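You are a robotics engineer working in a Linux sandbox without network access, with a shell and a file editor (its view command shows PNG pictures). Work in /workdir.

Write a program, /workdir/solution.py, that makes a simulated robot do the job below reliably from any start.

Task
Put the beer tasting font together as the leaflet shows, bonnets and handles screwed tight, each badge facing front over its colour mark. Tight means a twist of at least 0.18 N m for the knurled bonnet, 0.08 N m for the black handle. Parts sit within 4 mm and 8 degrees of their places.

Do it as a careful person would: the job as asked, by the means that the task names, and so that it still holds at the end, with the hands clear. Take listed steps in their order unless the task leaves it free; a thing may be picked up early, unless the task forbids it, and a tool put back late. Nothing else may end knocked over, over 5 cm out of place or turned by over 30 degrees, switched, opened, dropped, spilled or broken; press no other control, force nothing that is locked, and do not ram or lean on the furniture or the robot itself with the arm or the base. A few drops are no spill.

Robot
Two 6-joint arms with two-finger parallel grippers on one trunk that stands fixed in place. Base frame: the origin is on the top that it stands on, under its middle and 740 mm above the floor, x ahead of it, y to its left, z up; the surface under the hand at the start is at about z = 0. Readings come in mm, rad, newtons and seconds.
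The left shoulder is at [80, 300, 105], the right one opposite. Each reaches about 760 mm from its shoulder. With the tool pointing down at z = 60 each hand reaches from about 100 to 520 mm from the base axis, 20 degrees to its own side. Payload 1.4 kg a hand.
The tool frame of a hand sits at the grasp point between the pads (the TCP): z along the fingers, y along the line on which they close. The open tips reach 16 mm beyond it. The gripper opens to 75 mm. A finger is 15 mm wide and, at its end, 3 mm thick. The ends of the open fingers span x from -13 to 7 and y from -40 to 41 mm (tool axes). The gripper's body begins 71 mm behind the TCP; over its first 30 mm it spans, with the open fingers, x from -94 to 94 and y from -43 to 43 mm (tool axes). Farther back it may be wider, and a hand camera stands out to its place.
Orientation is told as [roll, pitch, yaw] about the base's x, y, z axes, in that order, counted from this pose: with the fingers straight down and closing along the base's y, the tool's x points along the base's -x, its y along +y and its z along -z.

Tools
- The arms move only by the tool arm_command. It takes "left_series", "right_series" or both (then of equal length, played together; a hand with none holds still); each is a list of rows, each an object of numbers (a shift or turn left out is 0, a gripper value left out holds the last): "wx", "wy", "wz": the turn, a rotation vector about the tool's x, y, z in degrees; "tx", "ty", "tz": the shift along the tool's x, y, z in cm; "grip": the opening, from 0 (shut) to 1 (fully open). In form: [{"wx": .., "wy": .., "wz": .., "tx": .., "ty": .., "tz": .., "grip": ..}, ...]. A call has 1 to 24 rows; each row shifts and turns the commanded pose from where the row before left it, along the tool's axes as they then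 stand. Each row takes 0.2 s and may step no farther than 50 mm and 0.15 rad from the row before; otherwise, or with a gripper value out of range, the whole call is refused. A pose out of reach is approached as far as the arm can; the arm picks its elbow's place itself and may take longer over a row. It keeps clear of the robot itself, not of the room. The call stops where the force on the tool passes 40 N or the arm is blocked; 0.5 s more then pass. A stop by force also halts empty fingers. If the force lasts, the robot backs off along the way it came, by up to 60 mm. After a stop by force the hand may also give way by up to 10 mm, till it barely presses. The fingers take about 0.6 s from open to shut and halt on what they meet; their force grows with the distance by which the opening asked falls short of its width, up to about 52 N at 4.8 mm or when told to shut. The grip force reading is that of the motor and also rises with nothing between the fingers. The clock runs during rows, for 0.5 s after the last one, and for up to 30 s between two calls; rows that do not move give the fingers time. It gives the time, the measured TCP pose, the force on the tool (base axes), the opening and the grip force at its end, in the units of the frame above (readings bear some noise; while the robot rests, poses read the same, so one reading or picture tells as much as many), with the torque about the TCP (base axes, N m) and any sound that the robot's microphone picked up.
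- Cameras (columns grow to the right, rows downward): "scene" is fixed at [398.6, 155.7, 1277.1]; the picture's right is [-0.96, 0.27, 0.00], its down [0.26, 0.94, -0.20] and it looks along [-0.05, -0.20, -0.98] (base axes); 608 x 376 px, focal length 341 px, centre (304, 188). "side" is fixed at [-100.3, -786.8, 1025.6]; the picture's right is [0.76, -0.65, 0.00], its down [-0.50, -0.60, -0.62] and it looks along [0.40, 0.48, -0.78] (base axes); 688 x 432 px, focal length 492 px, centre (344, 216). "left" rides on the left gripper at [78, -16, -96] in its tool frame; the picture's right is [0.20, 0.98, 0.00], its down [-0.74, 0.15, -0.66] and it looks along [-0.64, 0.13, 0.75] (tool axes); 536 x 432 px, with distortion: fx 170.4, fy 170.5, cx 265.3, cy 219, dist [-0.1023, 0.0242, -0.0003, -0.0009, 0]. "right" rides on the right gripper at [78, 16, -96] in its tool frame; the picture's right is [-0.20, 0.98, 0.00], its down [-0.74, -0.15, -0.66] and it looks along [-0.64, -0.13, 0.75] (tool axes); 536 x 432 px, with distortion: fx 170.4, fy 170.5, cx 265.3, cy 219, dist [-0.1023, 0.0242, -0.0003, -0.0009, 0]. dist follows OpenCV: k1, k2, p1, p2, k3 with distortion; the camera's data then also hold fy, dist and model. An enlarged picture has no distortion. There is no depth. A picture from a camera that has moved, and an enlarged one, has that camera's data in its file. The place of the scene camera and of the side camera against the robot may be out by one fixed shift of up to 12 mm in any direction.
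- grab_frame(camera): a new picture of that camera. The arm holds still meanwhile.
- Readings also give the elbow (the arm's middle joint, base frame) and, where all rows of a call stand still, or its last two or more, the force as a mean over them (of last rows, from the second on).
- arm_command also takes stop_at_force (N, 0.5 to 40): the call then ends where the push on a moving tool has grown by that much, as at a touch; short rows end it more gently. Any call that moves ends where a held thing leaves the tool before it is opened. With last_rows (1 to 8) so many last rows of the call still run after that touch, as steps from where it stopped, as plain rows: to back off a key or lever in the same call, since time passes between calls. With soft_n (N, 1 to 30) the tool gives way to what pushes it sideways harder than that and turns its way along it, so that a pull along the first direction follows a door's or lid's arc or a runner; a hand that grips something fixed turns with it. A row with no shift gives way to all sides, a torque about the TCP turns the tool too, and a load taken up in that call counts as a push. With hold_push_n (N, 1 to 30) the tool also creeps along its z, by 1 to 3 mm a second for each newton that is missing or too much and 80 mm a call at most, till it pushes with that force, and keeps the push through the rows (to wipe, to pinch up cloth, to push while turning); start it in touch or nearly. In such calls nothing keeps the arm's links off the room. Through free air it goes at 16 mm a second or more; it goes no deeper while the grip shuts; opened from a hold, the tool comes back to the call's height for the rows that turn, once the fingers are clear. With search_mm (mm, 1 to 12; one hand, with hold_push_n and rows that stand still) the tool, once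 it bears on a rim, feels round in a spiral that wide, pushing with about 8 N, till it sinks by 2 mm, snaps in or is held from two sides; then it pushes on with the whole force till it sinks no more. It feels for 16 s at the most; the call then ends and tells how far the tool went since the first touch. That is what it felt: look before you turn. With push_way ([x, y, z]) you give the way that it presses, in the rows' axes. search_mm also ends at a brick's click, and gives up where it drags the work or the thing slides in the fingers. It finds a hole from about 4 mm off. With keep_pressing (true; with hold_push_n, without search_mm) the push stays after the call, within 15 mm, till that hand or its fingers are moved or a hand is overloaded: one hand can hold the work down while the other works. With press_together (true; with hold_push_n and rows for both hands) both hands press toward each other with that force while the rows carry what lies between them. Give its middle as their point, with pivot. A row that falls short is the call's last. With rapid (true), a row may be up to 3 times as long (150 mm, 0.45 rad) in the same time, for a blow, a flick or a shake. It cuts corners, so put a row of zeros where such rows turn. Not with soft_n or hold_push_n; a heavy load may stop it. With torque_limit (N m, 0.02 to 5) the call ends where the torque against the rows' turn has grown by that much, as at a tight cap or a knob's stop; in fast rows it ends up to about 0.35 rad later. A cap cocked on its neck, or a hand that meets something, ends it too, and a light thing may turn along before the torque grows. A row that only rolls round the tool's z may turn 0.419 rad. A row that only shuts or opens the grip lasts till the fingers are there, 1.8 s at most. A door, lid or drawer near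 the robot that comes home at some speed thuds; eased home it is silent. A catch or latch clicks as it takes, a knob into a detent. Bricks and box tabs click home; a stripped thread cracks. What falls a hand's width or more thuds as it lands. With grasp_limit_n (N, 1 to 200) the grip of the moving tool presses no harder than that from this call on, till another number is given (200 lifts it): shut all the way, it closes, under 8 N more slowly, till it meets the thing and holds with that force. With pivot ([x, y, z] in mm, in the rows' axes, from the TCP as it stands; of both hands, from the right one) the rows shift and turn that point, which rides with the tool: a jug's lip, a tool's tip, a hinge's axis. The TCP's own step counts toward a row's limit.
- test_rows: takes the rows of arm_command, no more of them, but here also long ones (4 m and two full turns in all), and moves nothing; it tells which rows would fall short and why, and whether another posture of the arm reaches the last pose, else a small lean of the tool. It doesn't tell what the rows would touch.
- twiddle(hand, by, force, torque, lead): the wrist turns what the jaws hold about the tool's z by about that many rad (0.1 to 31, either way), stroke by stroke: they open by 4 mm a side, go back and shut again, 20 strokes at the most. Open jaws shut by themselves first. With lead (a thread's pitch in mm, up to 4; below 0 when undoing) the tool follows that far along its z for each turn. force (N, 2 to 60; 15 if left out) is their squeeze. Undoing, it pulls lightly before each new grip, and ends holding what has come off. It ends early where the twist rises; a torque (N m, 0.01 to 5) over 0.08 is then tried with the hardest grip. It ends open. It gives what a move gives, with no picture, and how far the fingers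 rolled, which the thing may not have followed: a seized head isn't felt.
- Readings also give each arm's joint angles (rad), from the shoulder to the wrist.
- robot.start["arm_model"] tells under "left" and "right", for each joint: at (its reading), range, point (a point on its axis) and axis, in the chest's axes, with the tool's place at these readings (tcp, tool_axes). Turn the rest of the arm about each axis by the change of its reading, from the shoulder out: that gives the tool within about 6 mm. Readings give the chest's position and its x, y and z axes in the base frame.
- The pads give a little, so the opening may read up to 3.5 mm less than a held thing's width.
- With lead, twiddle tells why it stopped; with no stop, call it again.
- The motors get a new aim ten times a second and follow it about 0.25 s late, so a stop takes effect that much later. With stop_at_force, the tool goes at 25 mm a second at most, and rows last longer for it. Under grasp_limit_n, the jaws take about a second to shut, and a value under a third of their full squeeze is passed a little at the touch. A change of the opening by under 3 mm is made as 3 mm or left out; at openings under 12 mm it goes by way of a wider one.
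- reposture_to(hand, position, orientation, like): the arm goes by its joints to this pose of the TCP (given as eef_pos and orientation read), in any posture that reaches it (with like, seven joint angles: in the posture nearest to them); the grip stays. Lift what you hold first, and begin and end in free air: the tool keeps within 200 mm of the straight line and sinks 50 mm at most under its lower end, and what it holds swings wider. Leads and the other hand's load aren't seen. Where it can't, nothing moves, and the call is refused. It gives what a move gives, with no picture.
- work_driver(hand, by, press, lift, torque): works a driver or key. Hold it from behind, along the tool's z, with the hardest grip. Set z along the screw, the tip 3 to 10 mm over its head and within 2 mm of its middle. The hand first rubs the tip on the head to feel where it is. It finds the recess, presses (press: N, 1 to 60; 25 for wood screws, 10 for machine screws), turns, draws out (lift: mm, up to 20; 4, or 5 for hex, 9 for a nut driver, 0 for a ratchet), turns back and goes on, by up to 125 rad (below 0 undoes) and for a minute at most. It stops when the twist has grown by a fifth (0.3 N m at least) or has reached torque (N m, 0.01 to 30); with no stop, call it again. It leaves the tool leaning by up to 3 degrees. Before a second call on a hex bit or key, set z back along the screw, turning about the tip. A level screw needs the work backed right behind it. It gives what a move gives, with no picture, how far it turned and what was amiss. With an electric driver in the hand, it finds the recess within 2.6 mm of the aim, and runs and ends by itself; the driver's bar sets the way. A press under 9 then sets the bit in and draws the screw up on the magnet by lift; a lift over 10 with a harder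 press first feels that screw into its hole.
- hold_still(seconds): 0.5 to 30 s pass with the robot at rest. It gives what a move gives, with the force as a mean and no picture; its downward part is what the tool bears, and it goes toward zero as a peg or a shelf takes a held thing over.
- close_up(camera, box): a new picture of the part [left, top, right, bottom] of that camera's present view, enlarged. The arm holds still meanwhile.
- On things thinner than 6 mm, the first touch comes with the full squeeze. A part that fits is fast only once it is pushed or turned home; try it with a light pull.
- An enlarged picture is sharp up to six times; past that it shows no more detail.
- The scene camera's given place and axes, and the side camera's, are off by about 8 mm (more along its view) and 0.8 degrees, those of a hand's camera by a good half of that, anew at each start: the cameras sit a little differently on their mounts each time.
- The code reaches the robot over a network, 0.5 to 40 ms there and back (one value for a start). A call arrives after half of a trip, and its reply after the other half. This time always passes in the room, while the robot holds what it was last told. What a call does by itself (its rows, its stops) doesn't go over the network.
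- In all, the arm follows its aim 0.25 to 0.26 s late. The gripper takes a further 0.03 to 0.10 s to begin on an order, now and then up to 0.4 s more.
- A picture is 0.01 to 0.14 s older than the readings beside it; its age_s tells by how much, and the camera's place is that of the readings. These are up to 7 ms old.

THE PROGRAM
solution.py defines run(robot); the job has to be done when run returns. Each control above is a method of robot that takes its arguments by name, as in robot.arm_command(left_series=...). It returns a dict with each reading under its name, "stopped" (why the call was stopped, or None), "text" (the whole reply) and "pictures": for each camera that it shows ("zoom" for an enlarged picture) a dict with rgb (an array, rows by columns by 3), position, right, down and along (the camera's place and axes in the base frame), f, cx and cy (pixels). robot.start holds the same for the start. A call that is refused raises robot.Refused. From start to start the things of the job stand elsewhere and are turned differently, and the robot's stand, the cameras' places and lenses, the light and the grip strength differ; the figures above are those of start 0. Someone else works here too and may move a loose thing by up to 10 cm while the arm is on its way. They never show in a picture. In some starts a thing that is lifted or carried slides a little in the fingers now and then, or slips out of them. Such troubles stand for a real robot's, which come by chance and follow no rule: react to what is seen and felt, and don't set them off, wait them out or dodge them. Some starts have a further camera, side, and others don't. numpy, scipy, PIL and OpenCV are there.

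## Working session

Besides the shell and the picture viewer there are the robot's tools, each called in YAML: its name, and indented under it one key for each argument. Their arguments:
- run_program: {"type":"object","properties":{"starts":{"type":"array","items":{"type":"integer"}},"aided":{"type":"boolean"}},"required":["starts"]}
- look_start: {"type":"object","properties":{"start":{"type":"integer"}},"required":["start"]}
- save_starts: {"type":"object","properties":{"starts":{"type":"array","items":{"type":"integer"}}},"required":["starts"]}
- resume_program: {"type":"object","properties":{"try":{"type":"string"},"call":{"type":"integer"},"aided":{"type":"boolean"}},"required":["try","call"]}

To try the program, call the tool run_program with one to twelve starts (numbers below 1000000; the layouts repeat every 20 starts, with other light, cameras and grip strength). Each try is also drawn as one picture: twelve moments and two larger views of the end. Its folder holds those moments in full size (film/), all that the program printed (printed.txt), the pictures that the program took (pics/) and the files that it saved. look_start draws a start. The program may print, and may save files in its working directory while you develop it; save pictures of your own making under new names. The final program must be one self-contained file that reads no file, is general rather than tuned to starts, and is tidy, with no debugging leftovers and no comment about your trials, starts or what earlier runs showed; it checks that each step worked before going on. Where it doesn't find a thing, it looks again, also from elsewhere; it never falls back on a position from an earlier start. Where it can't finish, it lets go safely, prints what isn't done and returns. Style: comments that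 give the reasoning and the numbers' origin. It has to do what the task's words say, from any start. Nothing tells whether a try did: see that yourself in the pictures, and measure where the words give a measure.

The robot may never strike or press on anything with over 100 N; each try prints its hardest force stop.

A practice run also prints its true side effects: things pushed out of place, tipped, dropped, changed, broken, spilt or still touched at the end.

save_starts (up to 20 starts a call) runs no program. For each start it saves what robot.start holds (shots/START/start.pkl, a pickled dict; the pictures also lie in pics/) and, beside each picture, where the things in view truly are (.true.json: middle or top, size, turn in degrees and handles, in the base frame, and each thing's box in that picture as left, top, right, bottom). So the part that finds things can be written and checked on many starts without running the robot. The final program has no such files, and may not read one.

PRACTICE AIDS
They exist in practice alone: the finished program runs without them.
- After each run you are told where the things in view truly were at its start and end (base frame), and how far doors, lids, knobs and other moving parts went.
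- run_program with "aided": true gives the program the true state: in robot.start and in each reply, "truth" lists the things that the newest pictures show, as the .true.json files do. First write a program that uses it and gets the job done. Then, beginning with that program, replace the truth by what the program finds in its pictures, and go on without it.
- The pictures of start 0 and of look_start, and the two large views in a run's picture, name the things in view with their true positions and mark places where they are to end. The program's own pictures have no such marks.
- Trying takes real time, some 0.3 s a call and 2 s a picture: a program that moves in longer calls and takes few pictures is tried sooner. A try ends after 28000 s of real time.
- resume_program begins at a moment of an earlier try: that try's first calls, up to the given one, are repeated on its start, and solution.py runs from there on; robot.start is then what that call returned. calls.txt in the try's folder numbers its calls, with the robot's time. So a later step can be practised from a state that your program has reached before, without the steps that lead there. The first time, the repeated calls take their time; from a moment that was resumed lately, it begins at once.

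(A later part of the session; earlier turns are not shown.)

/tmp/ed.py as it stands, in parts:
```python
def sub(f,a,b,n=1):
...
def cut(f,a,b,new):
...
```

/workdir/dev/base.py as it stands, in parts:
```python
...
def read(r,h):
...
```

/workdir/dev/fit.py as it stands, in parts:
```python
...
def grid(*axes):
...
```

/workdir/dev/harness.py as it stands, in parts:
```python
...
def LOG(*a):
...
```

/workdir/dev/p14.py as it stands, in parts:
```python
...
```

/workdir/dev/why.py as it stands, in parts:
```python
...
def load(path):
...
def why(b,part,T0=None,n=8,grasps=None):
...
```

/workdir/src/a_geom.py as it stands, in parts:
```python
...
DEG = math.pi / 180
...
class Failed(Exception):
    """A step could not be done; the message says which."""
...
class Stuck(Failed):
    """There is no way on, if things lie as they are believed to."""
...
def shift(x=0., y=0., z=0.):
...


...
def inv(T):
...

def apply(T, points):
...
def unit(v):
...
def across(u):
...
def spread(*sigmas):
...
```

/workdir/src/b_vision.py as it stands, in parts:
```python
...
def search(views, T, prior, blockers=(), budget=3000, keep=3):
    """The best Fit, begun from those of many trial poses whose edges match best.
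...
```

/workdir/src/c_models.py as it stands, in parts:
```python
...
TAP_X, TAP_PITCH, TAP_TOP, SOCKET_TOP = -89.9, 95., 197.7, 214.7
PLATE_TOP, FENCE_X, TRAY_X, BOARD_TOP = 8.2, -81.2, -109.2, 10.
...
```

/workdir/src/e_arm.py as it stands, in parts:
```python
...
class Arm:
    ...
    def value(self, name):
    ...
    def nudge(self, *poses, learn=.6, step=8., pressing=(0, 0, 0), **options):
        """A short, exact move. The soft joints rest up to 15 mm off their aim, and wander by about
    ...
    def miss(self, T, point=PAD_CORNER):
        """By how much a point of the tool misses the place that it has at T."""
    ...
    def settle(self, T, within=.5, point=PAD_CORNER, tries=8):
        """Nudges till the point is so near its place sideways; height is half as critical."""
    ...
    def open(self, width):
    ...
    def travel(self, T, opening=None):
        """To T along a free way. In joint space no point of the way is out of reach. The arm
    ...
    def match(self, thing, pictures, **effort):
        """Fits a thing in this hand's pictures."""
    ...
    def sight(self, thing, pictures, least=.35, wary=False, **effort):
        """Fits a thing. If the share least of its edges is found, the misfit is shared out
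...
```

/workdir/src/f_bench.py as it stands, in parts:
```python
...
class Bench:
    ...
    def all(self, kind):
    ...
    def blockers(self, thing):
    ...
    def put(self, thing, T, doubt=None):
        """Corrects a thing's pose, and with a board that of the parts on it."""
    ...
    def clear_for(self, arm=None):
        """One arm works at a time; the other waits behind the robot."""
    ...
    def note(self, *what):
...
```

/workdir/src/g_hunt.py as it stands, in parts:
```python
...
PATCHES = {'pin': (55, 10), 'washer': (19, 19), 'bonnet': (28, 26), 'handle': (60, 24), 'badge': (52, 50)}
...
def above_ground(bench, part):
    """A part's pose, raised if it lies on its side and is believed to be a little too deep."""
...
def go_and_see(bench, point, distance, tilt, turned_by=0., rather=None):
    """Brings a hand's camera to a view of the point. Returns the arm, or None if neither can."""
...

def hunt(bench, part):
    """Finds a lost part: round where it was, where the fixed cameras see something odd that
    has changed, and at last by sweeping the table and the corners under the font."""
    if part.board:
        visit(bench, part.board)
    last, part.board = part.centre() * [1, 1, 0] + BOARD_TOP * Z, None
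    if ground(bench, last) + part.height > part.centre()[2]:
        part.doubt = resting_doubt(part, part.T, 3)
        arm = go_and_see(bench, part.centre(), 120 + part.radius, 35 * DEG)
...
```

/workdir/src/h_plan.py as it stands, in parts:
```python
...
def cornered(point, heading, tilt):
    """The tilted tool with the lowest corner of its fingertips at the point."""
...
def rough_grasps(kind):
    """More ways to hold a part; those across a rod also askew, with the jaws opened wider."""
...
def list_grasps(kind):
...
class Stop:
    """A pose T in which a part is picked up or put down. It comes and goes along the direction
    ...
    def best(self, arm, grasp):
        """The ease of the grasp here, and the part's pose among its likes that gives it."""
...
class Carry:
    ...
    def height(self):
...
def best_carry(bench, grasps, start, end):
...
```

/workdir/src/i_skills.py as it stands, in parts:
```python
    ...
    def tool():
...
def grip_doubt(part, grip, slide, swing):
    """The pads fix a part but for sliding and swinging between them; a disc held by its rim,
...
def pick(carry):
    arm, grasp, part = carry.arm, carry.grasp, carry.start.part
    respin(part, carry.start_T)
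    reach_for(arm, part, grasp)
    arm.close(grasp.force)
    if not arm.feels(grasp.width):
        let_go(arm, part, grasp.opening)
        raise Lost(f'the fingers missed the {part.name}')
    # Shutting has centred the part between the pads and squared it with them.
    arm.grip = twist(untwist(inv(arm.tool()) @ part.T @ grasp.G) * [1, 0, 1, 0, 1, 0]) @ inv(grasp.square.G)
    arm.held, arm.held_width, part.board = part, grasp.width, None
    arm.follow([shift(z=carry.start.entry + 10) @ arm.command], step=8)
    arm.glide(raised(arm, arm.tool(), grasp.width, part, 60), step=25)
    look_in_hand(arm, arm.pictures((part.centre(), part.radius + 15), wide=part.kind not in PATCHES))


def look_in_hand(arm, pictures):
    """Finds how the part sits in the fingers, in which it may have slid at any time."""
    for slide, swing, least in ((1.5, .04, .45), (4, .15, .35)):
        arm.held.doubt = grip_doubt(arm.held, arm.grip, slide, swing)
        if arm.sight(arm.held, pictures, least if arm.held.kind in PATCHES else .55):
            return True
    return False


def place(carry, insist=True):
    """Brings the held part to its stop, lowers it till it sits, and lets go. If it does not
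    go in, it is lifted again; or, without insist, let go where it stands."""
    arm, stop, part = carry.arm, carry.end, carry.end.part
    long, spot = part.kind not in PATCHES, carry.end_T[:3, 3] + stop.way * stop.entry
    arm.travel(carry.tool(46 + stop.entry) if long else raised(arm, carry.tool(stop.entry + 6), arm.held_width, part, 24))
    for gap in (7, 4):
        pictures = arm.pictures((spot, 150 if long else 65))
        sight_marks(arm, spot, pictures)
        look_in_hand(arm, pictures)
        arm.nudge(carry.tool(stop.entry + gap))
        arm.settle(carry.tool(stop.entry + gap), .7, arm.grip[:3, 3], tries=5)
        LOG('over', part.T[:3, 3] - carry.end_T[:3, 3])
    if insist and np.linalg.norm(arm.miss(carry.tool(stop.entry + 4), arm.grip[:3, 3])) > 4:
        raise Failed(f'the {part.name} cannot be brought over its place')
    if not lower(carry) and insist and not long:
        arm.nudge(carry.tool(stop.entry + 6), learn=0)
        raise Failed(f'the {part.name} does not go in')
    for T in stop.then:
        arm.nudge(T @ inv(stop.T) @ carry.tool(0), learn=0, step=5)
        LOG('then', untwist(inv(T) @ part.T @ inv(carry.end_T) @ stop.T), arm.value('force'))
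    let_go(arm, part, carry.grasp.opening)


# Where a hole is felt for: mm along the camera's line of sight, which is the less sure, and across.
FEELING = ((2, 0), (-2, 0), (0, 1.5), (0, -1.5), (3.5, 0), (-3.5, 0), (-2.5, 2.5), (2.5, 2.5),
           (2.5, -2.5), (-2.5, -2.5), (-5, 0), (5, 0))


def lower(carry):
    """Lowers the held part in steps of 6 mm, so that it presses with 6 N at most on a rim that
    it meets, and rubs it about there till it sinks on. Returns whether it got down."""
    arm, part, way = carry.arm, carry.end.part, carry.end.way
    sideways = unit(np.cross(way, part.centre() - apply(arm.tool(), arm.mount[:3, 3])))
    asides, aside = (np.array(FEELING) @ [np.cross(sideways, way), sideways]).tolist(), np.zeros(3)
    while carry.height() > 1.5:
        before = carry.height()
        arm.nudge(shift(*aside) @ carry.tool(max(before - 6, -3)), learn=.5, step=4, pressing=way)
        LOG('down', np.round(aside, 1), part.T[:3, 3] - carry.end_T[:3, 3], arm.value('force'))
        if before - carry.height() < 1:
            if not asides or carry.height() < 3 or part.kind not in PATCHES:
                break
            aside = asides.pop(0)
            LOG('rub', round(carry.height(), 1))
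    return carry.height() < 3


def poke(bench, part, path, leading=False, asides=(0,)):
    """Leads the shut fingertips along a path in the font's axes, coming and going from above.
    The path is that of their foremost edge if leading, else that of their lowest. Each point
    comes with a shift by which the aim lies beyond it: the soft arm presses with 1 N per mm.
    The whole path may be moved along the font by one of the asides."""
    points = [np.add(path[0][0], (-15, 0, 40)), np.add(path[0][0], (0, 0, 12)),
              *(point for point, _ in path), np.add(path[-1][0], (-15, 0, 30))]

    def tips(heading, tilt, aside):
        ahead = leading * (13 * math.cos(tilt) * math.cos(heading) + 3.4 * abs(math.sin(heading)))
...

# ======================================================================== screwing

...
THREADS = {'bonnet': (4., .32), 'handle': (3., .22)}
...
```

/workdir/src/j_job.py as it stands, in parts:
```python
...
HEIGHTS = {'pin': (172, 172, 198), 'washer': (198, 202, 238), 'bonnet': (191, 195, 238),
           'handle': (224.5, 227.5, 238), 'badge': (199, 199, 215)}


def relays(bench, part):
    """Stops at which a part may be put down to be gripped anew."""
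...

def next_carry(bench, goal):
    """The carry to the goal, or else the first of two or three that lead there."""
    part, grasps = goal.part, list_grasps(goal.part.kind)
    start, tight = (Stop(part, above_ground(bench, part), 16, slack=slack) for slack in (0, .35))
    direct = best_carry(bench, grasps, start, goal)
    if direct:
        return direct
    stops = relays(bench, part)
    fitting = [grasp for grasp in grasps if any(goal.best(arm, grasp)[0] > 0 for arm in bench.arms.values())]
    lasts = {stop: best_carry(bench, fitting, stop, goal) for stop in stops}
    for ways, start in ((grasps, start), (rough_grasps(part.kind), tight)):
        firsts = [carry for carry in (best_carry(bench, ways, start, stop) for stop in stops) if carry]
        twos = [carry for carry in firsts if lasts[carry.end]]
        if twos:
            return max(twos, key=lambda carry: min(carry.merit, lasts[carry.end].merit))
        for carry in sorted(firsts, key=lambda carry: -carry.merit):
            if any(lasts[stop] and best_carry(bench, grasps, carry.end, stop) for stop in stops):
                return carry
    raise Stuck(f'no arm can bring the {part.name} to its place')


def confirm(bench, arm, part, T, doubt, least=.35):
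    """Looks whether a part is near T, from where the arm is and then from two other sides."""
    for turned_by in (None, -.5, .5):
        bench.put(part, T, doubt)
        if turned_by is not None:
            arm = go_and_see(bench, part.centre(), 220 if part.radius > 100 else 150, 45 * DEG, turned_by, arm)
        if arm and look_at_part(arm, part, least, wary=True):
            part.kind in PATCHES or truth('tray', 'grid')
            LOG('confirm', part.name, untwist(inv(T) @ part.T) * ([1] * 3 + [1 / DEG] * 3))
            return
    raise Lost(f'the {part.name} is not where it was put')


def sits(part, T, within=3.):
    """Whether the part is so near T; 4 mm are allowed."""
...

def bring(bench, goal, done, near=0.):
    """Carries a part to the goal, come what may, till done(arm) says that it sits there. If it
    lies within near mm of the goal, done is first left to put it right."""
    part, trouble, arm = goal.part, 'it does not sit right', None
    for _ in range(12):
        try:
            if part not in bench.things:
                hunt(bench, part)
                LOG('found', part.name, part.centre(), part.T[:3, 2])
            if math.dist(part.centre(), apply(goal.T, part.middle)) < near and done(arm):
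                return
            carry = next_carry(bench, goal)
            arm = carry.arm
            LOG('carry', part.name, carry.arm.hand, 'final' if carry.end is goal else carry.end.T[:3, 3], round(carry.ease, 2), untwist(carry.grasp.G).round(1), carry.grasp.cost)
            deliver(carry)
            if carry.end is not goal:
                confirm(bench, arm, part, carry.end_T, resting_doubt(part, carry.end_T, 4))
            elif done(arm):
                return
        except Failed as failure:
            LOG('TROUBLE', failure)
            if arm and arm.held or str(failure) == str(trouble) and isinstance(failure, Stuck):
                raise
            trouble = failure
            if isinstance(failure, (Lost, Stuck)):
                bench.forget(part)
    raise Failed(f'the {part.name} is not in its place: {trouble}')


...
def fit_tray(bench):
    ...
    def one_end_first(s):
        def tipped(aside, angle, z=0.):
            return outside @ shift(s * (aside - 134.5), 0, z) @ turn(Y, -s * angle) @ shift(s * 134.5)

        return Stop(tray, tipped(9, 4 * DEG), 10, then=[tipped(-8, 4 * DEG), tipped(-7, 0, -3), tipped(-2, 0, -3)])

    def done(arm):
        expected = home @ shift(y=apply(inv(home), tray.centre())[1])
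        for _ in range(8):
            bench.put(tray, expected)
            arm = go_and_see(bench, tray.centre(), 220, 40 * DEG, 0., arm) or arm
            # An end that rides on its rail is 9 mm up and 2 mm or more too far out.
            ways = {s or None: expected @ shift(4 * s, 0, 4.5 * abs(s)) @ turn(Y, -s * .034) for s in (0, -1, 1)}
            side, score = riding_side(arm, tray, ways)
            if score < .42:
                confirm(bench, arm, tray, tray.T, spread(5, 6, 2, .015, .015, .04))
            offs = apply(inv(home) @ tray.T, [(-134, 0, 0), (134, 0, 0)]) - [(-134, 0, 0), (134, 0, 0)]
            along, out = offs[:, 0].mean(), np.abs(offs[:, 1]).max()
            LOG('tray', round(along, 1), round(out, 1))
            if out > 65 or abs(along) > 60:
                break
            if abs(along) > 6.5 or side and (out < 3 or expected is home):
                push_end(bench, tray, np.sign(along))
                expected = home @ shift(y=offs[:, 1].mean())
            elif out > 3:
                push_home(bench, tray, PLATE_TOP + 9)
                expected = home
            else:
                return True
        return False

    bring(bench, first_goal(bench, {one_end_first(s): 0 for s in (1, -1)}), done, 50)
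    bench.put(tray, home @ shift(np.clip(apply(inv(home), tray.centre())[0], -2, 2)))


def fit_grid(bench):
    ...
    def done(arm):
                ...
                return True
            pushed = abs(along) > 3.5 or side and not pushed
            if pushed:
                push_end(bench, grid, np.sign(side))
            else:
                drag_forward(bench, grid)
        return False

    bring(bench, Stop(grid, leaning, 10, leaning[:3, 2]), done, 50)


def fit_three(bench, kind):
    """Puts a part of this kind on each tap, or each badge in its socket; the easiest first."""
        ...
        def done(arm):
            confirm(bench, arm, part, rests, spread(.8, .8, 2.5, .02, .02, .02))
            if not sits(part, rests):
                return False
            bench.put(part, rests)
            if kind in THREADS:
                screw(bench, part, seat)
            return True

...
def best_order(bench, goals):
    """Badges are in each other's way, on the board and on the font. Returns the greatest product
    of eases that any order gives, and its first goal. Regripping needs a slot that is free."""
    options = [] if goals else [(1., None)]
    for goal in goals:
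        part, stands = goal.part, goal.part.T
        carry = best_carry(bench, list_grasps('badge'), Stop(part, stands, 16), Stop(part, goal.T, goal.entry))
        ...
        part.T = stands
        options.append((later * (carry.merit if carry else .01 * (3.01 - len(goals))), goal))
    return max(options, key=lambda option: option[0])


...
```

```bash
cd /workdir && cat > dev/p19.py <<'E'
import glob,re,sys,collections
st=collections.defaultdict(list)
for f in sorted(glob.glob('/workdir/runs/0[34]*/log.txt')):
    if int(f.split('/')[-2][:3])<37: continue
    kind=None;n=None
    for l in open(f):
        if ' carry ' in l: kind=l.split()[2] if 'badge' not in l else 'badge'
        if ' over ' in l and n is not None: st[kind0].append(n); n=None
        if ' down ' in l and n is None: n=0;kind0=kind
        if ' rub ' in l and n is not None: n+=1
    if n is not None: st[kind0].append(n)
for k,v in st.items(): print(k,sorted(collections.Counter(v).items()))
E
python dev/p19.py
```

```text
tray [(0, 38), (2, 1), (3, 13)]
grid [(0, 34), (2, 1), (6, 1), (12, 3)]
pin [(0, 54), (1, 1), (2, 2), (3, 1), (6, 5), (7, 2), (12, 2)]
washer [(0, 66), (1, 1), (4, 1), (11, 1), (12, 5)]
bonnet [(0, 68), (1, 2)]
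handle [(0, 68), (1, 1), (2, 1), (7, 1)]
badge [(0, 27), (2, 3), (4, 1), (5, 3), (6, 5), (7, 3), (8, 1), (12, 14)]
```

```bash
cd /workdir && python dev/p14.py badge 041 | cut -c1-220; python dev/p14.py badge 040 | cut -c1-220
```

```text
(no output)
```

```bash
cd /workdir && cat dev/p14.py; for r in runs/040_* runs/041_*; do grep -E "carry .* badge|rub|TROUBLE|confirm .* badge" $r/log.txt | sed -n '/carry .* badge/,$p' | awk -v r=$r '/rub/{n++; h=$3; next} {if(n) printf " rub x%d h=%s;", n,h; n=0} /carry/{printf "\n%s %s %s %s %s %s:", r,$1,$3,$5,$6,$7} /TROUBLE/{printf " T:%s %s %s %s;", $(NF-3),$(NF-2),$(NF-1),$NF} /confirm/{printf " ok"}' ; done
```

```text
import re,sys,glob
kind=sys.argv[1]
for d in sorted(sum((glob.glob(f'/workdir/runs/{r}*') for r in sys.argv[2:]),[])):
    L=open(d+'/log.txt').read().splitlines()
    for i,l in enumerate(L):
        m=re.match(r'\[(\d+)\] carry %s (\w+) final \S+ \[(.*?)\]'%kind,l)
        if not m: continue
        out=[];fits=[];downs=[];res='';turn=[]
        for x in L[i+1:]:
            if '] carry' in x or 'checkpoint' in x: break
            if re.search(r'fit \d+ \w+ %s \d'%kind,x): fits.append(x.split()[5]); 
            if '] over' in x: n=len(fits)
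            if '] down' in x: downs.append(re.findall(r'\[([^\]]*)\]',x)[2].split())
            if 'confirm' in x: res+=' conf'+str([round(float(v),1) for v in re.findall(r'\[([^\]]*)\]',x)[1].split()[2:5]])
            if 'TROUBLE' in x: res+=' TROUBLE'+x.split('TROUBLE')[1][11:30]
            if 'screwed' in x: res+=' '+x.split('screwed')[1]
        print(d[-11:],m[1],m[2][0],m[3].split()[4],' '.join(fits[n-3:n]),'|',len(downs),' '.join(z[2] for z in downs[-3:]),res)

runs/040_start41 [1209] yellow right final 0.61: ok
runs/040_start41 [1249] blue right final 0.44: rub x2 h=12.1; ok
runs/040_start41 [1296] red right final 0.08: rub x6 h=8.0; ok
runs/040_start44 [1437] yellow right final 0.34: rub x12 h=11.1; ok
runs/040_start44 [1488] blue right final 0.21: ok
runs/040_start44 [1531] red right final 0.52: rub x6 h=14.3; ok
runs/040_start46 [1297] yellow right final 0.51: ok
runs/040_start46 [1339] blue right final 0.51: ok
runs/040_start46 [1381] red right final 0.21: ok
runs/040_start52 [1133] yellow right final 0.65: ok
runs/040_start52 [1168] blue right final 0.65: ok
runs/040_start52 [1203] red right final 0.7: ok
runs/040_start53 [1173] yellow right final 0.67: rub x12 h=6.6; ok
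runs/040_start53 [1230] blue right final 0.67: ok
runs/040_start53 [1266] red right final 0.68: ok
runs/040_start54 [1218] red right final 0.31: rub x2 h=14.8; ok
runs/040_start54 [1263] blue right final 0.02: rub x6 h=13.3; ok T:badge to its place; T:badge to its place;
runs/040_start57 [1137] yellow right final 0.03: ok T:badge to its place; T:badge to its place;
runs/041_start62 [1080] red right final 0.78: rub x8 h=4.1; ok
runs/041_start62 [1125] blue right final 0.7: ok
runs/041_start62 [1163] yellow right final 0.45: ok
runs/041_start63 [1529] yellow right final 0.08: rub x12 h=12.7; T:does not go in; ok
runs/041_start63 [1597] red right final 0.15: rub x2 h=7.5; ok
runs/041_start63 [1639] blue right final 0.04: rub x5 h=12.8; ok
runs/041_start65 [1128] red right final 0.37: rub x6 h=12.8; ok
runs/041_start65 [1171] yellow right final 0.19: ok
runs/041_start65 [1209] blue right final 0.17: rub x4 h=14.8; ok
runs/041_start68 [1370] yellow right final 0.89: ok
runs/041_start68 [1409] blue right final 0.89: rub x6 h=13.5; ok
runs/041_start68 [1451] red right final 0.88: ok
runs/041_start69 [1174] red right final 0.93: ok
runs/041_start69 [1214] yellow right final 0.58: rub x5 h=9.6; ok
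runs/041_start69 [1255] blue right final 0.34: ok
runs/041_start70 [1187] yellow right final 0.93: ok
runs/041_start70 [1223] blue right final 0.94: ok
runs/041_start70 [1259] red right final 0.53: ok
runs/041_start76 [1220] yellow right final 0.62: rub x5 h=12.2; ok
runs/041_start76 [1264] blue right final 0.62: ok
runs/041_start76 [1300] red right [ 295.99: ok
runs/041_start76 [1337] red right final 0.69: rub x7 h=12.2; ok
runs/041_start78 [1285] yellow right final 0.39: ok
runs/041_start78 [1326] blue right final 0.27: rub x7 h=8.8; ok
runs/041_start78 [1375] red right final 0.05: ok
runs/041_start79 [1271] red right final 0.65: ok
runs/041_start79 [1311] yellow right final 0.0: rub x12 h=7.7; T:does not go in; rub x12 h=13.9; T:does not go in; rub x12 h=14.3; T:does not go in; rub x12 h=15.4; T:does not go in;
runs/041_start79 [1462] yellow right final 0.0: rub x12 h=14.2; T:does not go in; rub x12 h=13.4; T:does not go in; rub x12 h=13.9; T:does not go in; rub x7 h=5.5; T:does not go in;
runs/041_start79 [1607] yellow right final 0.0: rub x12 h=14.5; T:does not go in; rub x12 h=14.5; T:does not go in; rub x12 h=14.3; T:does not go in; rub x12 h=13.2; T:does not go in; T:badge to its place; T:badge to its place;
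```

```bash
cd /workdir && cat > /tmp/ed1.py <<'E'
exec(open('/workdir/dev/ed.py').read())
cut('i_skills.py','# Where a hole is felt for','def poke(','''# Where a hole is felt for: mm along the camera's line of sight, which is the less sure, and across.
FEELING = ((0, 0), (-2, 0), (2, 0), (-3.5, 0), (3.5, 0), (0, 1.5), (0, -1.5), (-2.5, 2.5), (2.5, 2.5),
           (2.5, -2.5), (-2.5, -2.5), (-5, 0), (5, 0))


def lower(carry):
    """Lowers the held part in steps of 6 mm, so that it presses with 6 N at most on a rim that
    it meets. There it is rubbed about, and then dabbed about, till it sinks on. A thread stops
    the part that it takes; a part that has missed it sinks 5 mm deeper, and is lifted again.
    Returns whether the part sits."""
    arm, part, way = carry.arm, carry.end.part, carry.end.way
    sideways = unit(np.cross(way, part.centre() - apply(arm.tool(), arm.mount[:3, 3])))
    threaded = part.kind in THREADS and carry.end_T[2, 3] > TAP_TOP - 10
    for dab, aside in itertools.product((False, True), np.array(FEELING) @ [np.cross(sideways, way), sideways]):
        if dab or carry.height() < 0:
            above = shift(*aside) @ carry.tool(max(carry.height(), 1) + 5)
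            arm.nudge(above, learn=.3, step=4)
            arm.settle(above, 1, arm.grip[:3, 3], tries=2)
        before = math.inf
        while carry.height() < before - 1 and (threaded or carry.height() > 1.5):
            before = carry.height()
            arm.nudge(shift(*aside) @ carry.tool(max(before - 6, -7 if threaded else -3)), learn=.5, step=4, pressing=way)
            LOG('down', np.round(aside, 1), part.T[:3, 3] - carry.end_T[:3, 3], arm.value('force'))
        if carry.height() < 3 and not (threaded and carry.height() < -2.7):
            return True
        if part.kind not in PATCHES:
            break
        LOG('dab' if dab else 'rub', round(carry.height(), 1))
    return False


''')
sub('i_skills.py','''    arm.held, arm.held_width, part.board = part, grasp.width, None
''','''    arm.held, arm.held_width, part.board = part, grasp.width, None
    part.doubt = grip_doubt(part, arm.grip, 1.5, .04)
''')
cut('i_skills.py','def look_in_hand','def place(','''def look_in_hand(arm, pictures):
    """Finds how the part sits in the fingers. It may have slid at any time, and the long parts
    always swing a little. But the more poses are tried, the likelier one fits by chance against
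    a busy background: so a slide has to find a tenth more of the edges, a big one a third more."""
    part, known, options = arm.held, arm.held.doubt, []
    for slide, swing, share in ((.3, .006, 0), (1.5, .04, .1), (4, .15, .3))[part.kind not in PATCHES:]:
        part.doubt = known + grip_doubt(part, arm.grip, slide, swing)
        fit = arm.match(part, pictures)
        options.append((fit.merit - share * (fit.hits + 22), part.doubt))
    LOG('in hand', np.array([o[0] for o in options]))
    part.doubt = max(options, key=lambda option: option[0])[1]
    if not arm.sight(part, pictures, .35 if part.kind in PATCHES else .55):
        part.doubt = known + grip_doubt(part, arm.grip, 1.5, .04)


''')
sub('g_hunt.py','''def hunt(bench, part):''','''def find_on_font(bench, part, T):
    """Looks whether a small part that was lost over its place T has got there, or sticks there
    askew. One view cannot tell a lean from a shift, so two are fitted together."""
    if part.kind not in PATCHES or part.T[2, 3] < 150 or math.dist(part.T[:2, 3], T[:2, 3]) > 25:
        return False
    centre, views = apply(T, part.middle), []
    for turned_by in (-.7, .7):
        arm = go_and_see(bench, centre, 150, 55 * DEG, turned_by)
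        pictures = arm and arm.pictures((centre, part.radius + 35))
        if arm and arm.sight(bench.font, pictures):
            views.append((pictures[1], part.solids))
    fit = search(views, T, spread(2, 2, 6, .1, .1, .05), bench.blockers(part), budget=15000, keep=8)
    bench.note('left', part, [p for p, _ in views], fit)
    if min(fit.score, fit.all_round) > .42:
        bench.put(part, fit.T, spread(1, 1, 1, .03, .03, .03))
    return part in bench.things


def hunt(bench, part):''')
sub('j_job.py','''def bring(bench, goal, done, near=0.):
    """Carries a part to the goal, come what may, till done(arm) says that it sits there. If it
    lies within near mm of the goal, done is first left to put it right."""''','''def bring(bench, goal, done):
    """Carries a part to the goal, come what may, till done(arm) says that it sits there. Tray and
    grid need no carrying from 50 mm off, as done pushes them home."""''')
sub('j_job.py','''            if part not in bench.things:
                hunt(bench, part)
                LOG('found', part.name, part.centre(), part.T[:3, 2])
            if math.dist(part.centre(), apply(goal.T, part.middle)) < near and done(arm):
                return
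''','''            lost = part not in bench.things
            if lost and not find_on_font(bench, part, goal.T):
                hunt(bench, part)
            lost and LOG('found', part.name, part.centre(), part.T[:3, 2])
            near = 6 * lost if part.kind in PATCHES else 50
            if math.dist(part.centre(), apply(goal.T, part.middle)) < near and done(None):
                return
''')
sub('j_job.py',''', done, 50)
    bench.put(tray''',''', done)
    bench.put(tray''')
sub('j_job.py','''leaning[:3, 2]), done, 50)''','''leaning[:3, 2]), done)''')
sub('j_job.py','''            confirm(bench, arm, part, rests, spread(.8, .8, 2.5, .02, .02, .02))
''','''            if arm:
                confirm(bench, arm, part, rests, spread(.8, .8, 2.5, .02, .02, .02))
''')
E
python /tmp/ed1.py && ./mk && cat dev/ed.py; cat dev/p5.py; cat dev/p11.py; cat dev/p18.py
```

```text
def sub(f,a,b,n=1):
    p='/workdir/src/'+f;s=open(p).read()
    assert s.count(a)>=1,(f,a[:60]);assert n!=1 or s.count(a)==1,('many',f,a[:60])
    open(p,'w').write(s.replace(a,b))
def cut(f,a,b,new):
    p='/workdir/src/'+f;s=open(p).read();i=s.index(a);j=s.index(b,i+1) if b else len(s)
    open(p,'w').write(s[:i]+new+s[j:])
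exec(open('dev/rep.py').read())
class Got(Exception): pass
def bring(b,goal,*a):
    t0=time.time()
    try: c=next_carry(b,goal);print(goal.part.name,'D' if c.end is goal else 'R',c.arm.hand[0],round(c.ease,2),f'{time.time()-t0:.0f}s',end=' | ')
    except Failed: print(goal.part.name,'NONE',end=' | ')
for k in map(int,sys.argv[1:]):
    b=fake(k);b.wall.T=shift(y=max(FONTS[k][1],-190));print(k,end=' ')
    fit_tray(b);fit_grid(b);print()
exec(open('dev/why.py').read())
def bring(b,goal,*a):
    while True:
        t0=time.time()
        try: c=next_carry(b,goal);print(goal.part.colour[0],'D' if c.end is goal else 'R',c.arm.hand[0],round(c.ease,2),f'{time.time()-t0:.0f}s',end=' | ')
        except Failed: print(goal.part.colour,'NONE',end=' | ');return
        goal.part.T=c.end_T
        if c.end is goal: return
for k in map(int,sys.argv[1:]):
    b=fake(k);b.wall.T=shift(y=max(FONTS[k][1],-190));upto(b,'badge');B=parts(b,'badge');B.sort(key=lambda p:p.T[0,3]);b.marks=('yellow','blue','red');t0=time.time()
    for p,c in zip(B,('red','yellow','blue')): p.colour=c
    print(k,end=' ');fit_three(b,'badge');print(f'{time.time()-t0:.0f}s',flush=True)
exec(open('/workdir/dev/why.py').read())
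b=load('041_start79/ck1271.pkl')
goals={p.colour:Stop(p,b.font.T@shift(0,y,199),16) for p in b.all('badge') for y,c in zip((95,0,-95),b.marks) if c==p.colour}
for c,g in goals.items():
    p=g.part;print(c,p.T[:3,3].round(),round(yaw_of(p.T)/DEG))
    st=Stop(p,p.T,16)
    for arm in b.arms.values():
        G=list_grasps('badge');s=[st.best(arm,x)[0] for x in G];e=[g.best(arm,x)[0] for x in G]
        print('  ',arm.hand,'start',round(max(s),2),'end',round(max(e),2),'both',round(max(np.minimum(s,e)),3))
        if c=='yellow':
            print(np.array(s[:276]).reshape(23,12).T.clip(-.1).__mul__(9).round().astype(int).clip(0)); print(np.array(e[:276]).reshape(23,12).T.clip(-.1).__mul__(9).round().astype(int).clip(0))
```

```bash
cd /workdir && cat > /tmp/ed2.py <<'E'
exec(open('/workdir/dev/ed.py').read())
cut('i_skills.py','def poke(','# ======================================================================== screwing','''def poke(bench, part, paths, leading=False):
    """Leads the shut fingertips along the easiest of some paths (each with what speaks against
    it) in the font's axes, coming and going from above. The path is that of their foremost edge
    if leading, else that of their lowest. Each point comes with a shift by which the aim lies
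    beyond it: the soft arm presses with 1 N per mm."""
    def tips(path, heading, tilt):
        points = [np.add(path[0][0], (-15, 0, 40)), np.add(path[0][0], (0, 0, 12)),
                  *(point for point, _ in path), np.add(path[-1][0], (-15, 0, 30))]
        ahead = leading * (13 * math.cos(tilt) * math.cos(heading) + 3.4 * abs(math.sin(heading)))
        return [bench.font.T @ cornered(point - ahead * X, heading, tilt) for point in points]

    ways = itertools.product(bench.arms.values(), paths, np.arange(-60, 61, 15) * DEG, np.arange(38, 57, 3) * DEG)
    options = [(arm.ease(tips(path, heading, tilt), 0, part, *bench.all('tray')) - .1 * abs(heading), cost, arm, path, heading, tilt)
               for arm, (path, cost), heading, tilt in ways]
    options = [option for option in options if option[0] > -.25]
    if not options:
        raise Failed(f'no finger reaches the {part.name}')
    ease, cost, arm, path, heading, tilt = max(options, key=lambda option: option[0] - option[1])
    LOG('poke', arm.hand, ease, cost, heading, tilt)
    far, near, *touches, last = tips(path, heading, tilt)
    bench.clear_for(arm)
    arm.travel(far, 0)
    arm.sight(bench.font, arm.pictures((part.centre(), 150)))
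    arm.nudge(near)
    arm.settle(near, 1.2, tries=2)
    for T, (_, beyond) in zip(touches, path):
        arm.nudge(shift(*bench.font.T[:3, :3] @ beyond) @ T, learn=.5 * (not any(beyond[:2])), step=4, pressing=unit(beyond))
        LOG('touch', arm.miss(T), arm.value('force'))
    arm.nudge(last, learn=0, step=12)
    return arm


def push_home(bench, part, z):
    """Pushes the tray, or the grid on it, by the middle of its front till it is at the fence."""
    front, home = min(apply(inv(bench.font.T), part.centre())[0], TRAY_X - 4) - 28, FENCE_X - 55.5
    path = [((x, 0, z), (beyond, 0, 0)) for x, beyond in ((front - 8, 0), (home, 8), (home - 14, 0))]
    return poke(bench, part, [(path, 0)], leading=True)


def drag_forward(bench, grid):
    """Drags a grid that rides on the tray's rim forward, and to and fro about its middle.
    It is best pressed toward the end that is higher."""
    T = inv(bench.font.T) @ grid.T
    x, y, z = apply(T, (0, 0, grid.height))
    way = [((x - 14, y, z), -9)] + [((x - 23, aside, z), -9) for aside in (0, 5, -5, 0)] + [((x - 23, 0, z + 10), 0)]
    poke(bench, grid, [([(point + aside * Y, beyond * Z) for point, beyond in way], T[1, 2] * aside / 4) for aside in (0, -47, 47)])


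def push_end(bench, part, side):
    """Pushes the tray or the grid by its left (1) or right (-1) end to the middle; if that end
    rides on a rail or on the tray's rim, it drops in. Its place lengthwise is the least sure, so
    the fingers come down well beyond the end if there is room."""
    tray, = bench.all('tray')
    x, y, _ = apply(inv(bench.font.T), part.centre())
    # The shut fingertips are 7 mm thick. At the grid's height they also meet the tray's end.
    out, flush = side * y + 138.5, 138.5 + (part is not tray) * side * apply(inv(bench.font.T), tray.centre())[1]
    push = (flush, 3 - (part is tray))
    ways = [([(max(out, flush) + spare, 0), push, push, (flush + 8, 0)], cost) for spare, cost in ((30, 0), (15, .3), (7, .6))]
    poke(bench, part, [([((x - 12, side * y, PLATE_TOP + 17), -side * beyond * Y) for y, beyond in way], cost) for way, cost in ways])


''')
E
python /tmp/ed2.py && ./mk && grep -n "def unit" -A4 src/a_geom.py && cat par && (./par dev/p5.py > /tmp/p5a.txt; cat /tmp/p5a.txt)
```

```text
78:def unit(v):
79-    v = np.asarray(v, float)
80-    return v / np.maximum(np.linalg.norm(v, axis=-1, keepdims=True), 1e-12)
81-
82-
#!/bin/bash
export OMP_NUM_THREADS=1 OPENBLAS_NUM_THREADS=1
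python $1 0 1 2 3 4 5 6 7 8 9 > /tmp/o1 2>&1 & python $1 10 11 12 13 14 15 16 17 18 19 > /tmp/o2 2>&1; wait; cat /tmp/o1 /tmp/o2
0 tray D l 0.81 0s | grid D r 0.72 0s | 
1 tray D l 0.82 0s | grid D r 0.72 0s | 
2 tray D l 0.71 0s | grid D r 0.66 0s | 
3 tray D l 0.82 0s | grid D r 0.72 0s | 
4 tray D l 0.55 0s | grid D r 0.94 0s | 
5 tray D l 0.76 0s | grid D r 0.94 0s | 
6 tray D l 0.84 0s | grid D r 0.94 0s | 
7 tray D l 0.84 0s | grid D r 0.93 0s | 
8 tray D l 0.85 0s | grid D r 0.94 0s | 
9 tray D l 0.77 0s | grid D r 0.72 0s | 
10 tray D l 0.84 0s | grid D r 0.94 0s | 
11 tray D l 0.85 0s | grid D r 0.75 0s | 
12 tray D l 0.76 0s | grid D r 0.94 0s | 
13 tray D l 0.83 0s | grid D r 0.94 0s | 
14 tray D l 0.76 0s | grid D r 0.93 0s | 
15 tray D l 0.84 0s | grid D r 0.94 0s | 
16 tray D l 0.83 0s | grid D r 0.72 0s | 
17 tray D l 0.29 0s | grid D r 0.94 0s | 
18 tray D l 0.82 0s | grid D r 0.71 0s | 
19 tray D l 0.81 0s | grid D r 0.92 0s | 
```

```bash
cd /workdir && python - <<'E'
exec(open('/workdir/dev/ed.py').read())
sub('j_job.py','Stop(tray, tipped(9, 4 * DEG), 10,','Stop(tray, tipped(14, 4 * DEG), 10,')
E
./mk; ./par dev/p5.py | cut -c1-20 | paste - - - -; python dev/p18.py
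```

```text
0 tray D l 0.89 0s |	1 tray D l 0.89 0s |	2 tray D l 0.74 0s |	3 tray D l 0.89 0s |
4 tray D l 0.35 0s |	5 tray D l 0.84 0s |	6 tray D l 0.89 0s |	7 tray D l 0.89 0s |
8 tray D l 0.9 0s | 	9 tray D l 0.84 0s |	10 tray D l 0.89 0s 	11 tray D l 0.9 0s |
12 tray D l 0.84 0s 	13 tray D l 0.88 0s 	14 tray D l 0.84 0s 	15 tray D l 0.89 0s 
16 tray D l 0.88 0s 	17 tray D l 0.29 0s 	18 tray D l 0.9 0s |	19 tray D l 0.89 0s 
red [ 319. -425.   10.] 17
   left start -1.0 end -0.53 both -1.0
   right start 0.97 end 0.65 both 0.646
yellow [ 390. -403.   10.] 17
   left start -1.0 end 0.93 both -1.0
[[0 0 0 0 0 0 0 0 0 0 0 0 0 0 0 0 0 0 0 0 0 0 0]
 [0 0 0 0 0 0 0 0 0 0 0 0 0 0 0 0 0 0 0 0 0 0 0]
 [0 0 0 0 0 0 0 0 0 0 0 0 0 0 0 0 0 0 0 0 0 0 0]
 [0 0 0 0 0 0 0 0 0 0 0 0 0 0 0 0 0 0 0 0 0 0 0]
 [0 0 0 0 0 0 0 0 0 0 0 0 0 0 0 0 0 0 0 0 0 0 0]
 [0 0 0 0 0 0 0 0 0 0 0 0 0 0 0 0 0 0 0 0 0 0 0]
 [0 0 0 0 0 0 0 0 0 0 0 0 0 0 0 0 0 0 0 0 0 0 0]
 [0 0 0 0 0 0 0 0 0 0 0 0 0 0 0 0 0 0 0 0 0 0 0]
 [0 0 0 0 0 0 0 0 0 0 0 0 0 0 0 0 0 0 0 0 0 0 0]
 [0 0 0 0 0 0 0 0 0 0 0 0 0 0 0 0 0 0 0 0 0 0 0]
 [0 0 0 0 0 0 0 0 0 0 0 0 0 0 0 0 0 0 0 0 0 0 0]
 [0 0 0 0 0 0 0 0 0 0 0 0 0 0 0 0 0 0 0 0 0 0 0]]
[[0 0 0 0 0 0 0 0 0 0 0 0 0 0 0 0 0 0 0 0 0 0 0]
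 [0 0 0 0 0 0 0 0 0 0 0 0 0 0 0 0 0 0 0 0 0 0 0]
 [0 8 0 0 0 0 0 0 0 0 0 0 0 0 0 0 0 0 0 0 0 0 0]
 [0 8 5 0 0 0 0 0 0 0 0 0 0 0 0 0 0 0 0 0 0 0 0]
 [0 3 1 0 0 0 0 0 0 0 0 0 0 0 0 0 0 0 0 0 0 0 0]
 [0 0 0 0 0 0 0 0 0 0 0 0 0 0 0 0 0 0 0 0 0 0 0]
 [0 0 0 0 0 0 0 0 0 0 0 0 0 0 0 0 0 0 0 0 0 0 0]
 [0 0 0 0 0 0 0 0 0 0 0 0 0 0 0 0 0 0 0 0 0 0 0]
 [0 0 0 0 0 0 0 0 0 0 0 0 0 0 0 0 0 0 0 0 0 0 0]
 [0 0 0 0 0 0 0 0 0 0 0 0 0 0 0 0 0 0 0 0 0 0 0]
 [0 0 0 0 0 0 0 0 0 0 0 0 0 0 0 0 0 0 0 0 0 0 0]
 [0 0 0 0 0 0 0 0 0 0 0 0 0 0 0 0 0 0 0 0 0 0 0]]
   right start 0.97 end 0.91 both 0.003
[[0 0 0 0 0 9 9 9 9 9 9 8 5 2 0 0 0 0 0 0 0 0 0]
 [0 0 0 0 0 9 9 9 9 9 9 9 9 5 2 0 0 0 0 0 0 0 0]
 [0 0 0 0 3 9 9 9 9 9 9 9 9 9 6 2 0 0 0 0 0 0 0]
 [0 0 0 2 9 9 9 9 9 9 9 9 9 9 9 6 2 0 0 0 0 0 0]
 [0 0 0 8 9 9 9 9 9 9 9 9 9 9 9 8 6 2 0 0 0 0 0]
 [0 3 8 9 9 9 9 9 9 9 9 9 9 9 8 8 8 6 2 0 0 0 0]
 [0 8 8 9 9 9 9 9 9 9 9 9 9 8 8 8 8 8 6 2 0 0 0]
 [0 8 8 9 9 9 9 9 9 9 9 9 9 8 8 8 8 8 8 6 2 0 0]
 [0 8 9 9 9 9 9 9 9 9 9 9 8 8 8 8 8 8 8 8 7 2 0]
 [0 8 9 9 9 9 9 9 7 7 7 7 7 7 7 7 7 7 7 7 7 8 0]
 [0 3 5 5 5 5 5 5 5 5 5 4 4 4 4 4 4 4 4 4 4 4 0]
 [0 1 2 2 3 3 3 2 3 3 3 3 3 2 3 3 3 3 3 2 3 3 0]]
[[0 0 0 0 0 0 0 0 0 0 0 0 0 0 0 0 0 0 0 0 0 0 0]
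 [0 0 0 0 0 0 0 0 0 0 0 0 0 0 0 0 0 0 0 0 0 0 0]
 [0 0 0 0 0 0 0 0 0 0 0 0 0 0 0 0 0 0 0 0 0 2 0]
 [0 0 0 0 0 0 0 0 0 0 0 0 0 0 0 0 0 0 0 0 8 3 0]
 [0 0 0 0 0 0 0 0 0 0 0 0 0 0 0 0 0 0 0 3 4 6 0]
 [0 0 0 0 0 0 0 0 0 0 0 0 0 0 0 0 0 0 0 0 1 3 0]
 [0 0 0 0 0 0 0 0 0 0 0 0 0 0 0 0 0 0 0 0 0 0 0]
 [0 0 0 0 0 0 0 0 0 0 0 0 0 0 0 0 0 0 0 0 0 0 0]
 [0 0 0 0 0 0 0 0 0 0 0 0 0 0 0 0 0 0 0 0 0 0 0]
 [0 0 0 0 0 0 0 0 0 0 0 0 0 0 0 0 0 0 0 0 0 0 0]
 [0 0 0 0 0 0 0 0 0 0 0 0 0 0 0 0 0 0 0 0 0 0 0]
 [0 0 0 0 0 0 0 0 0 0 0 0 0 0 0 0 0 0 0 0 0 0 0]]
blue [ 461. -381.   10.] 17
   left start -1.0 end 0.36 both -1.0
   right start 0.98 end 0.7 both -0.269
```

```bash
cd /workdir && time ./par dev/p11.py; sed -n '/^def fake/,/^def /p' dev/rep.py; for r in runs/04[01]_*; do echo -n "$r "; grep -m1 "font \[" $r/log.txt | grep -v fit | cut -c1-80; grep -m1 "('" $r/log.txt; done 2>/dev/null | grep -v '^$' | cut -c1-120
```

```text
0 r D r 0.63 2s | y D r 0.16 2s | b D r 0.23 2s | 45s
1 y D r 0.61 2s | b D r 0.66 2s | r D r 0.38 2s | 48s
2 r D r 0.75 2s | b D r 0.64 2s | y D r 0.48 2s | 46s
3 y D r 0.55 2s | b D r 0.48 2s | r D r 0.65 3s | 52s
4 r D r 0.51 2s | y D r 0.31 2s | b D r 0.49 2s | 52s
5 y D r 0.29 2s | r D r 0.78 2s | b D r 0.31 2s | 46s
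6 y D r 0.65 3s | b D r 0.71 2s | r D r 0.31 2s | 46s
7 y D r 0.81 2s | b D r 0.72 2s | r D r 0.36 2s | 46s
8 y D r 0.68 2s | b D r 0.68 2s | r D r 0.91 3s | 53s
9 y D r 0.24 2s | r D r 0.72 2s | b D r 0.51 2s | 44s
10 y D r 0.48 2s | b D r 0.52 2s | r D r 0.18 2s | 43s
11 y D r 0.87 2s | b D r 0.76 2s | r R r 0.6 8s | r D r 0.68 2s | 60s
12 y D r 0.38 3s | b D r 0.38 2s | r D r 0.57 2s | 50s
13 y D r 0.72 2s | b D r 0.73 2s | r D r 0.93 3s | 57s
14 r D r 0.77 2s | y D r 0.38 2s | b D r 0.29 2s | 48s
15 y D r 0.56 3s | b D r 0.69 2s | r D r 0.92 3s | 59s
16 y D r 0.68 2s | b D r 0.72 2s | r R r 0.58 9s | r D r 0.82 2s | 58s
17 r D r 0.68 2s | y D r 0.37 2s | b D r 0.29 2s | 49s
18 y D r 0.68 2s | b D r 0.58 2s | r D r 0.25 2s | 43s
19 r D r 0.7 2s | y D r 0.22 2s | b D r 0.16 2s | 45s
runs/040_start41 [102] ('yellow', 'blue', 'red') font [ 439.07 -152.38]
[102] ('yellow', 'blue', 'red') font [ 439.07 -152.38]
runs/040_start44 [132] ('yellow', 'blue', 'red') font [ 450.97 -152.47]
[132] ('yellow', 'blue', 'red') font [ 450.97 -152.47]
runs/040_start46 [86] ('yellow', 'blue', 'red') font [391.79 -85.27]
[86] ('yellow', 'blue', 'red') font [391.79 -85.27]
runs/040_start52 [86] ('yellow', 'blue', 'red') font [ 444.96 -150.2 ]
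[86] ('yellow', 'blue', 'red') font [ 444.96 -150.2 ]
runs/040_start53 [86] ('yellow', 'blue', 'red') font [459.21 -52.42]
[86] ('yellow', 'blue', 'red') font [459.21 -52.42]
runs/040_start54 [133] ('yellow', 'blue', 'red') font [ 432.31 -133.88]
[133] ('yellow', 'blue', 'red') font [ 432.31 -133.88]
runs/040_start55 [87] ('yellow', 'blue', 'red') font [466.1    5.59]
[87] ('yellow', 'blue', 'red') font [466.1    5.59]
runs/040_start57 [108] ('yellow', 'blue', 'red') font [ 442.28 -152.19]
[108] ('yellow', 'blue', 'red') font [ 442.28 -152.19]
runs/041_start62 [82] ('yellow', 'blue', 'red') font [ 435.99 -249.58]
[82] ('yellow', 'blue', 'red') font [ 435.99 -249.58]
runs/041_start63 [79] ('yellow', 'blue', 'red') font [ 461.52 -160.27]
[79] ('yellow', 'blue', 'red') font [ 461.52 -160.27]
runs/041_start65 [86] ('yellow', 'blue', 'red') font [ 457.91 -144.07]
[86] ('yellow', 'blue', 'red') font [ 457.91 -144.07]
runs/041_start67 [125] ('yellow', 'blue', 'red') font [381.57 -86.66]
[125] ('yellow', 'blue', 'red') font [381.57 -86.66]
runs/041_start68 [95] ('yellow', 'blue', 'red') font [447.36 -57.29]
[95] ('yellow', 'blue', 'red') font [447.36 -57.29]
runs/041_start69 [91] ('yellow', 'blue', 'red') font [ 458.36 -143.64]
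[91] ('yellow', 'blue', 'red') font [ 458.36 -143.64]
runs/041_start70 [90] ('yellow', 'blue', 'red') font [ 395.02 -120.74]
[90] ('yellow', 'blue', 'red') font [ 395.02 -120.74]
runs/041_start71 [93] ('yellow', 'blue', 'red') font [405.18 -41.76]
[93] ('yellow', 'blue', 'red') font [405.18 -41.76]
runs/041_start75 [84] ('yellow', 'blue', 'red') font [445.01   8.08]
[84] ('yellow', 'blue', 'red') font [445.01   8.08]
runs/041_start76 [79] ('yellow', 'blue', 'red') font [458.52 -53.94]
[79] ('yellow', 'blue', 'red') font [458.52 -53.94]
runs/041_start78 [104] ('yellow', 'blue', 'red') font [344.85 -81.84]
[104] ('yellow', 'blue', 'red') font [344.85 -81.84]
runs/041_start79 [86] ('yellow', 'blue', 'red') font [ 452.32 -112.12]
[86] ('yellow', 'blue', 'red') font [ 452.32 -112.12]
real	8m32.810s
user	16m23.021s
sys	0m0.208s
```

```bash
cd /workdir && cat > /tmp/ed3.py <<'E'
exec(open('/workdir/dev/ed.py').read())
cut('j_job.py','def next_carry','def confirm','''def next_carry(bench, goal):
    """The carry to the goal, or else the first of two or three that lead there. A cramped direct
    carry, with a poor view, gives way to two that are much easier."""
    part, grasps = goal.part, list_grasps(goal.part.kind)
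    start, tight = (Stop(part, above_ground(bench, part), 16, slack=slack) for slack in (0, .35))
    direct = best_carry(bench, grasps, start, goal)
    if direct and direct.ease > CRAMPED:
        return direct
    stops = relays(bench, part)
    fitting = [grasp for grasp in grasps if any(goal.best(arm, grasp)[0] > 0 for arm in bench.arms.values())]
    lasts = {stop: best_carry(bench, fitting, stop, goal) for stop in stops}
    for ways, start in ((grasps, start), (rough_grasps(part.kind), tight)):
        firsts = [carry for carry in (best_carry(bench, ways, start, stop) for stop in stops) if carry]
        twos = {carry: min(carry.merit, lasts[carry.end].merit) for carry in firsts if lasts[carry.end]}
        if direct:
            twos[direct] = direct.merit + CRAMPED
        if twos:
            return max(twos, key=twos.get)
        for carry in sorted(firsts, key=lambda carry: -carry.merit):
            if any(lasts[stop] and best_carry(bench, grasps, carry.end, stop) for stop in stops):
                return carry
    raise Stuck(f'no arm can bring the {part.name} to its place')


''')
sub('j_job.py',"""           'handle': (224.5, 227.5, 238), 'badge': (199, 199, 215)}
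""","""           'handle': (224.5, 227.5, 238), 'badge': (199, 199, 215)}
CRAMPED = .12       # an ease below which a part is better gripped anew
""")
sub('j_job.py',"options.append((later * (carry.merit if carry else .01 * (3.01 - len(goals))), goal))",
"options.append((later * max(carry.merit if carry else 0, CRAMPED / 2 if len(goals) < 3 else .0001), goal))")
E
python /tmp/ed3.py; ./mk; cat > dev/p20.py <<'E'
exec(open('dev/why.py').read())
def bring(b,goal,*a):
    for _ in range(4):
        t0=time.time()
        try: c=next_carry(b,goal);print(goal.part.colour[0],'D' if c.end is goal else 'R'+str(c.end.T[:3,3].round()),c.arm.hand[0],round(c.ease,2),f'{time.time()-t0:.0f}s',end=' | ')
        except Failed: print(goal.part.colour,'NONE',end=' | ');return
        goal.part.T=c.end_T
        if c.end is goal: return
for f in sys.argv[1:]:
    b=load(f);print(f,end=' ');fit_three(b,'badge');print(flush=True)
E
export OMP_NUM_THREADS=1; python dev/p20.py 041_start79/ck1271.pkl 041_start63/ck1529.pkl 041_start78/ck1285.pkl & python dev/p20.py 040_start54/ck1218.pkl 040_start57/ck1137.pkl 040_start41/ck1209.pkl > /tmp/o2; wait; cat /tmp/o2
```

```text
041_start79/ck1271.pkl r D r 0.65 2s | y D r 0.0 27s | b D r 0.21 2s | 
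041_start63/ck1529.pkl r D r 0.15 2s | y D r 0.08 29s | b D r 0.06 22s | 
041_start78/ck1285.pkl y D r 0.39 2s | b D r 0.27 1s | r R[ 321. -372.   10.] r 0.99 12s | r D r 0.35 2s | 
040_start54/ck1218.pkl r D r 0.36 2s | yellow NONE | b D r 0.14 2s | 
040_start57/ck1137.pkl b D r 0.01 10s | r R[ 418. -420.   10.] r 0.97 21s | r D r 0.01 17s | yellow NONE | 
040_start41/ck1209.pkl y D r 0.59 2s | b D r 0.59 2s | r D r 0.28 2s | 
```

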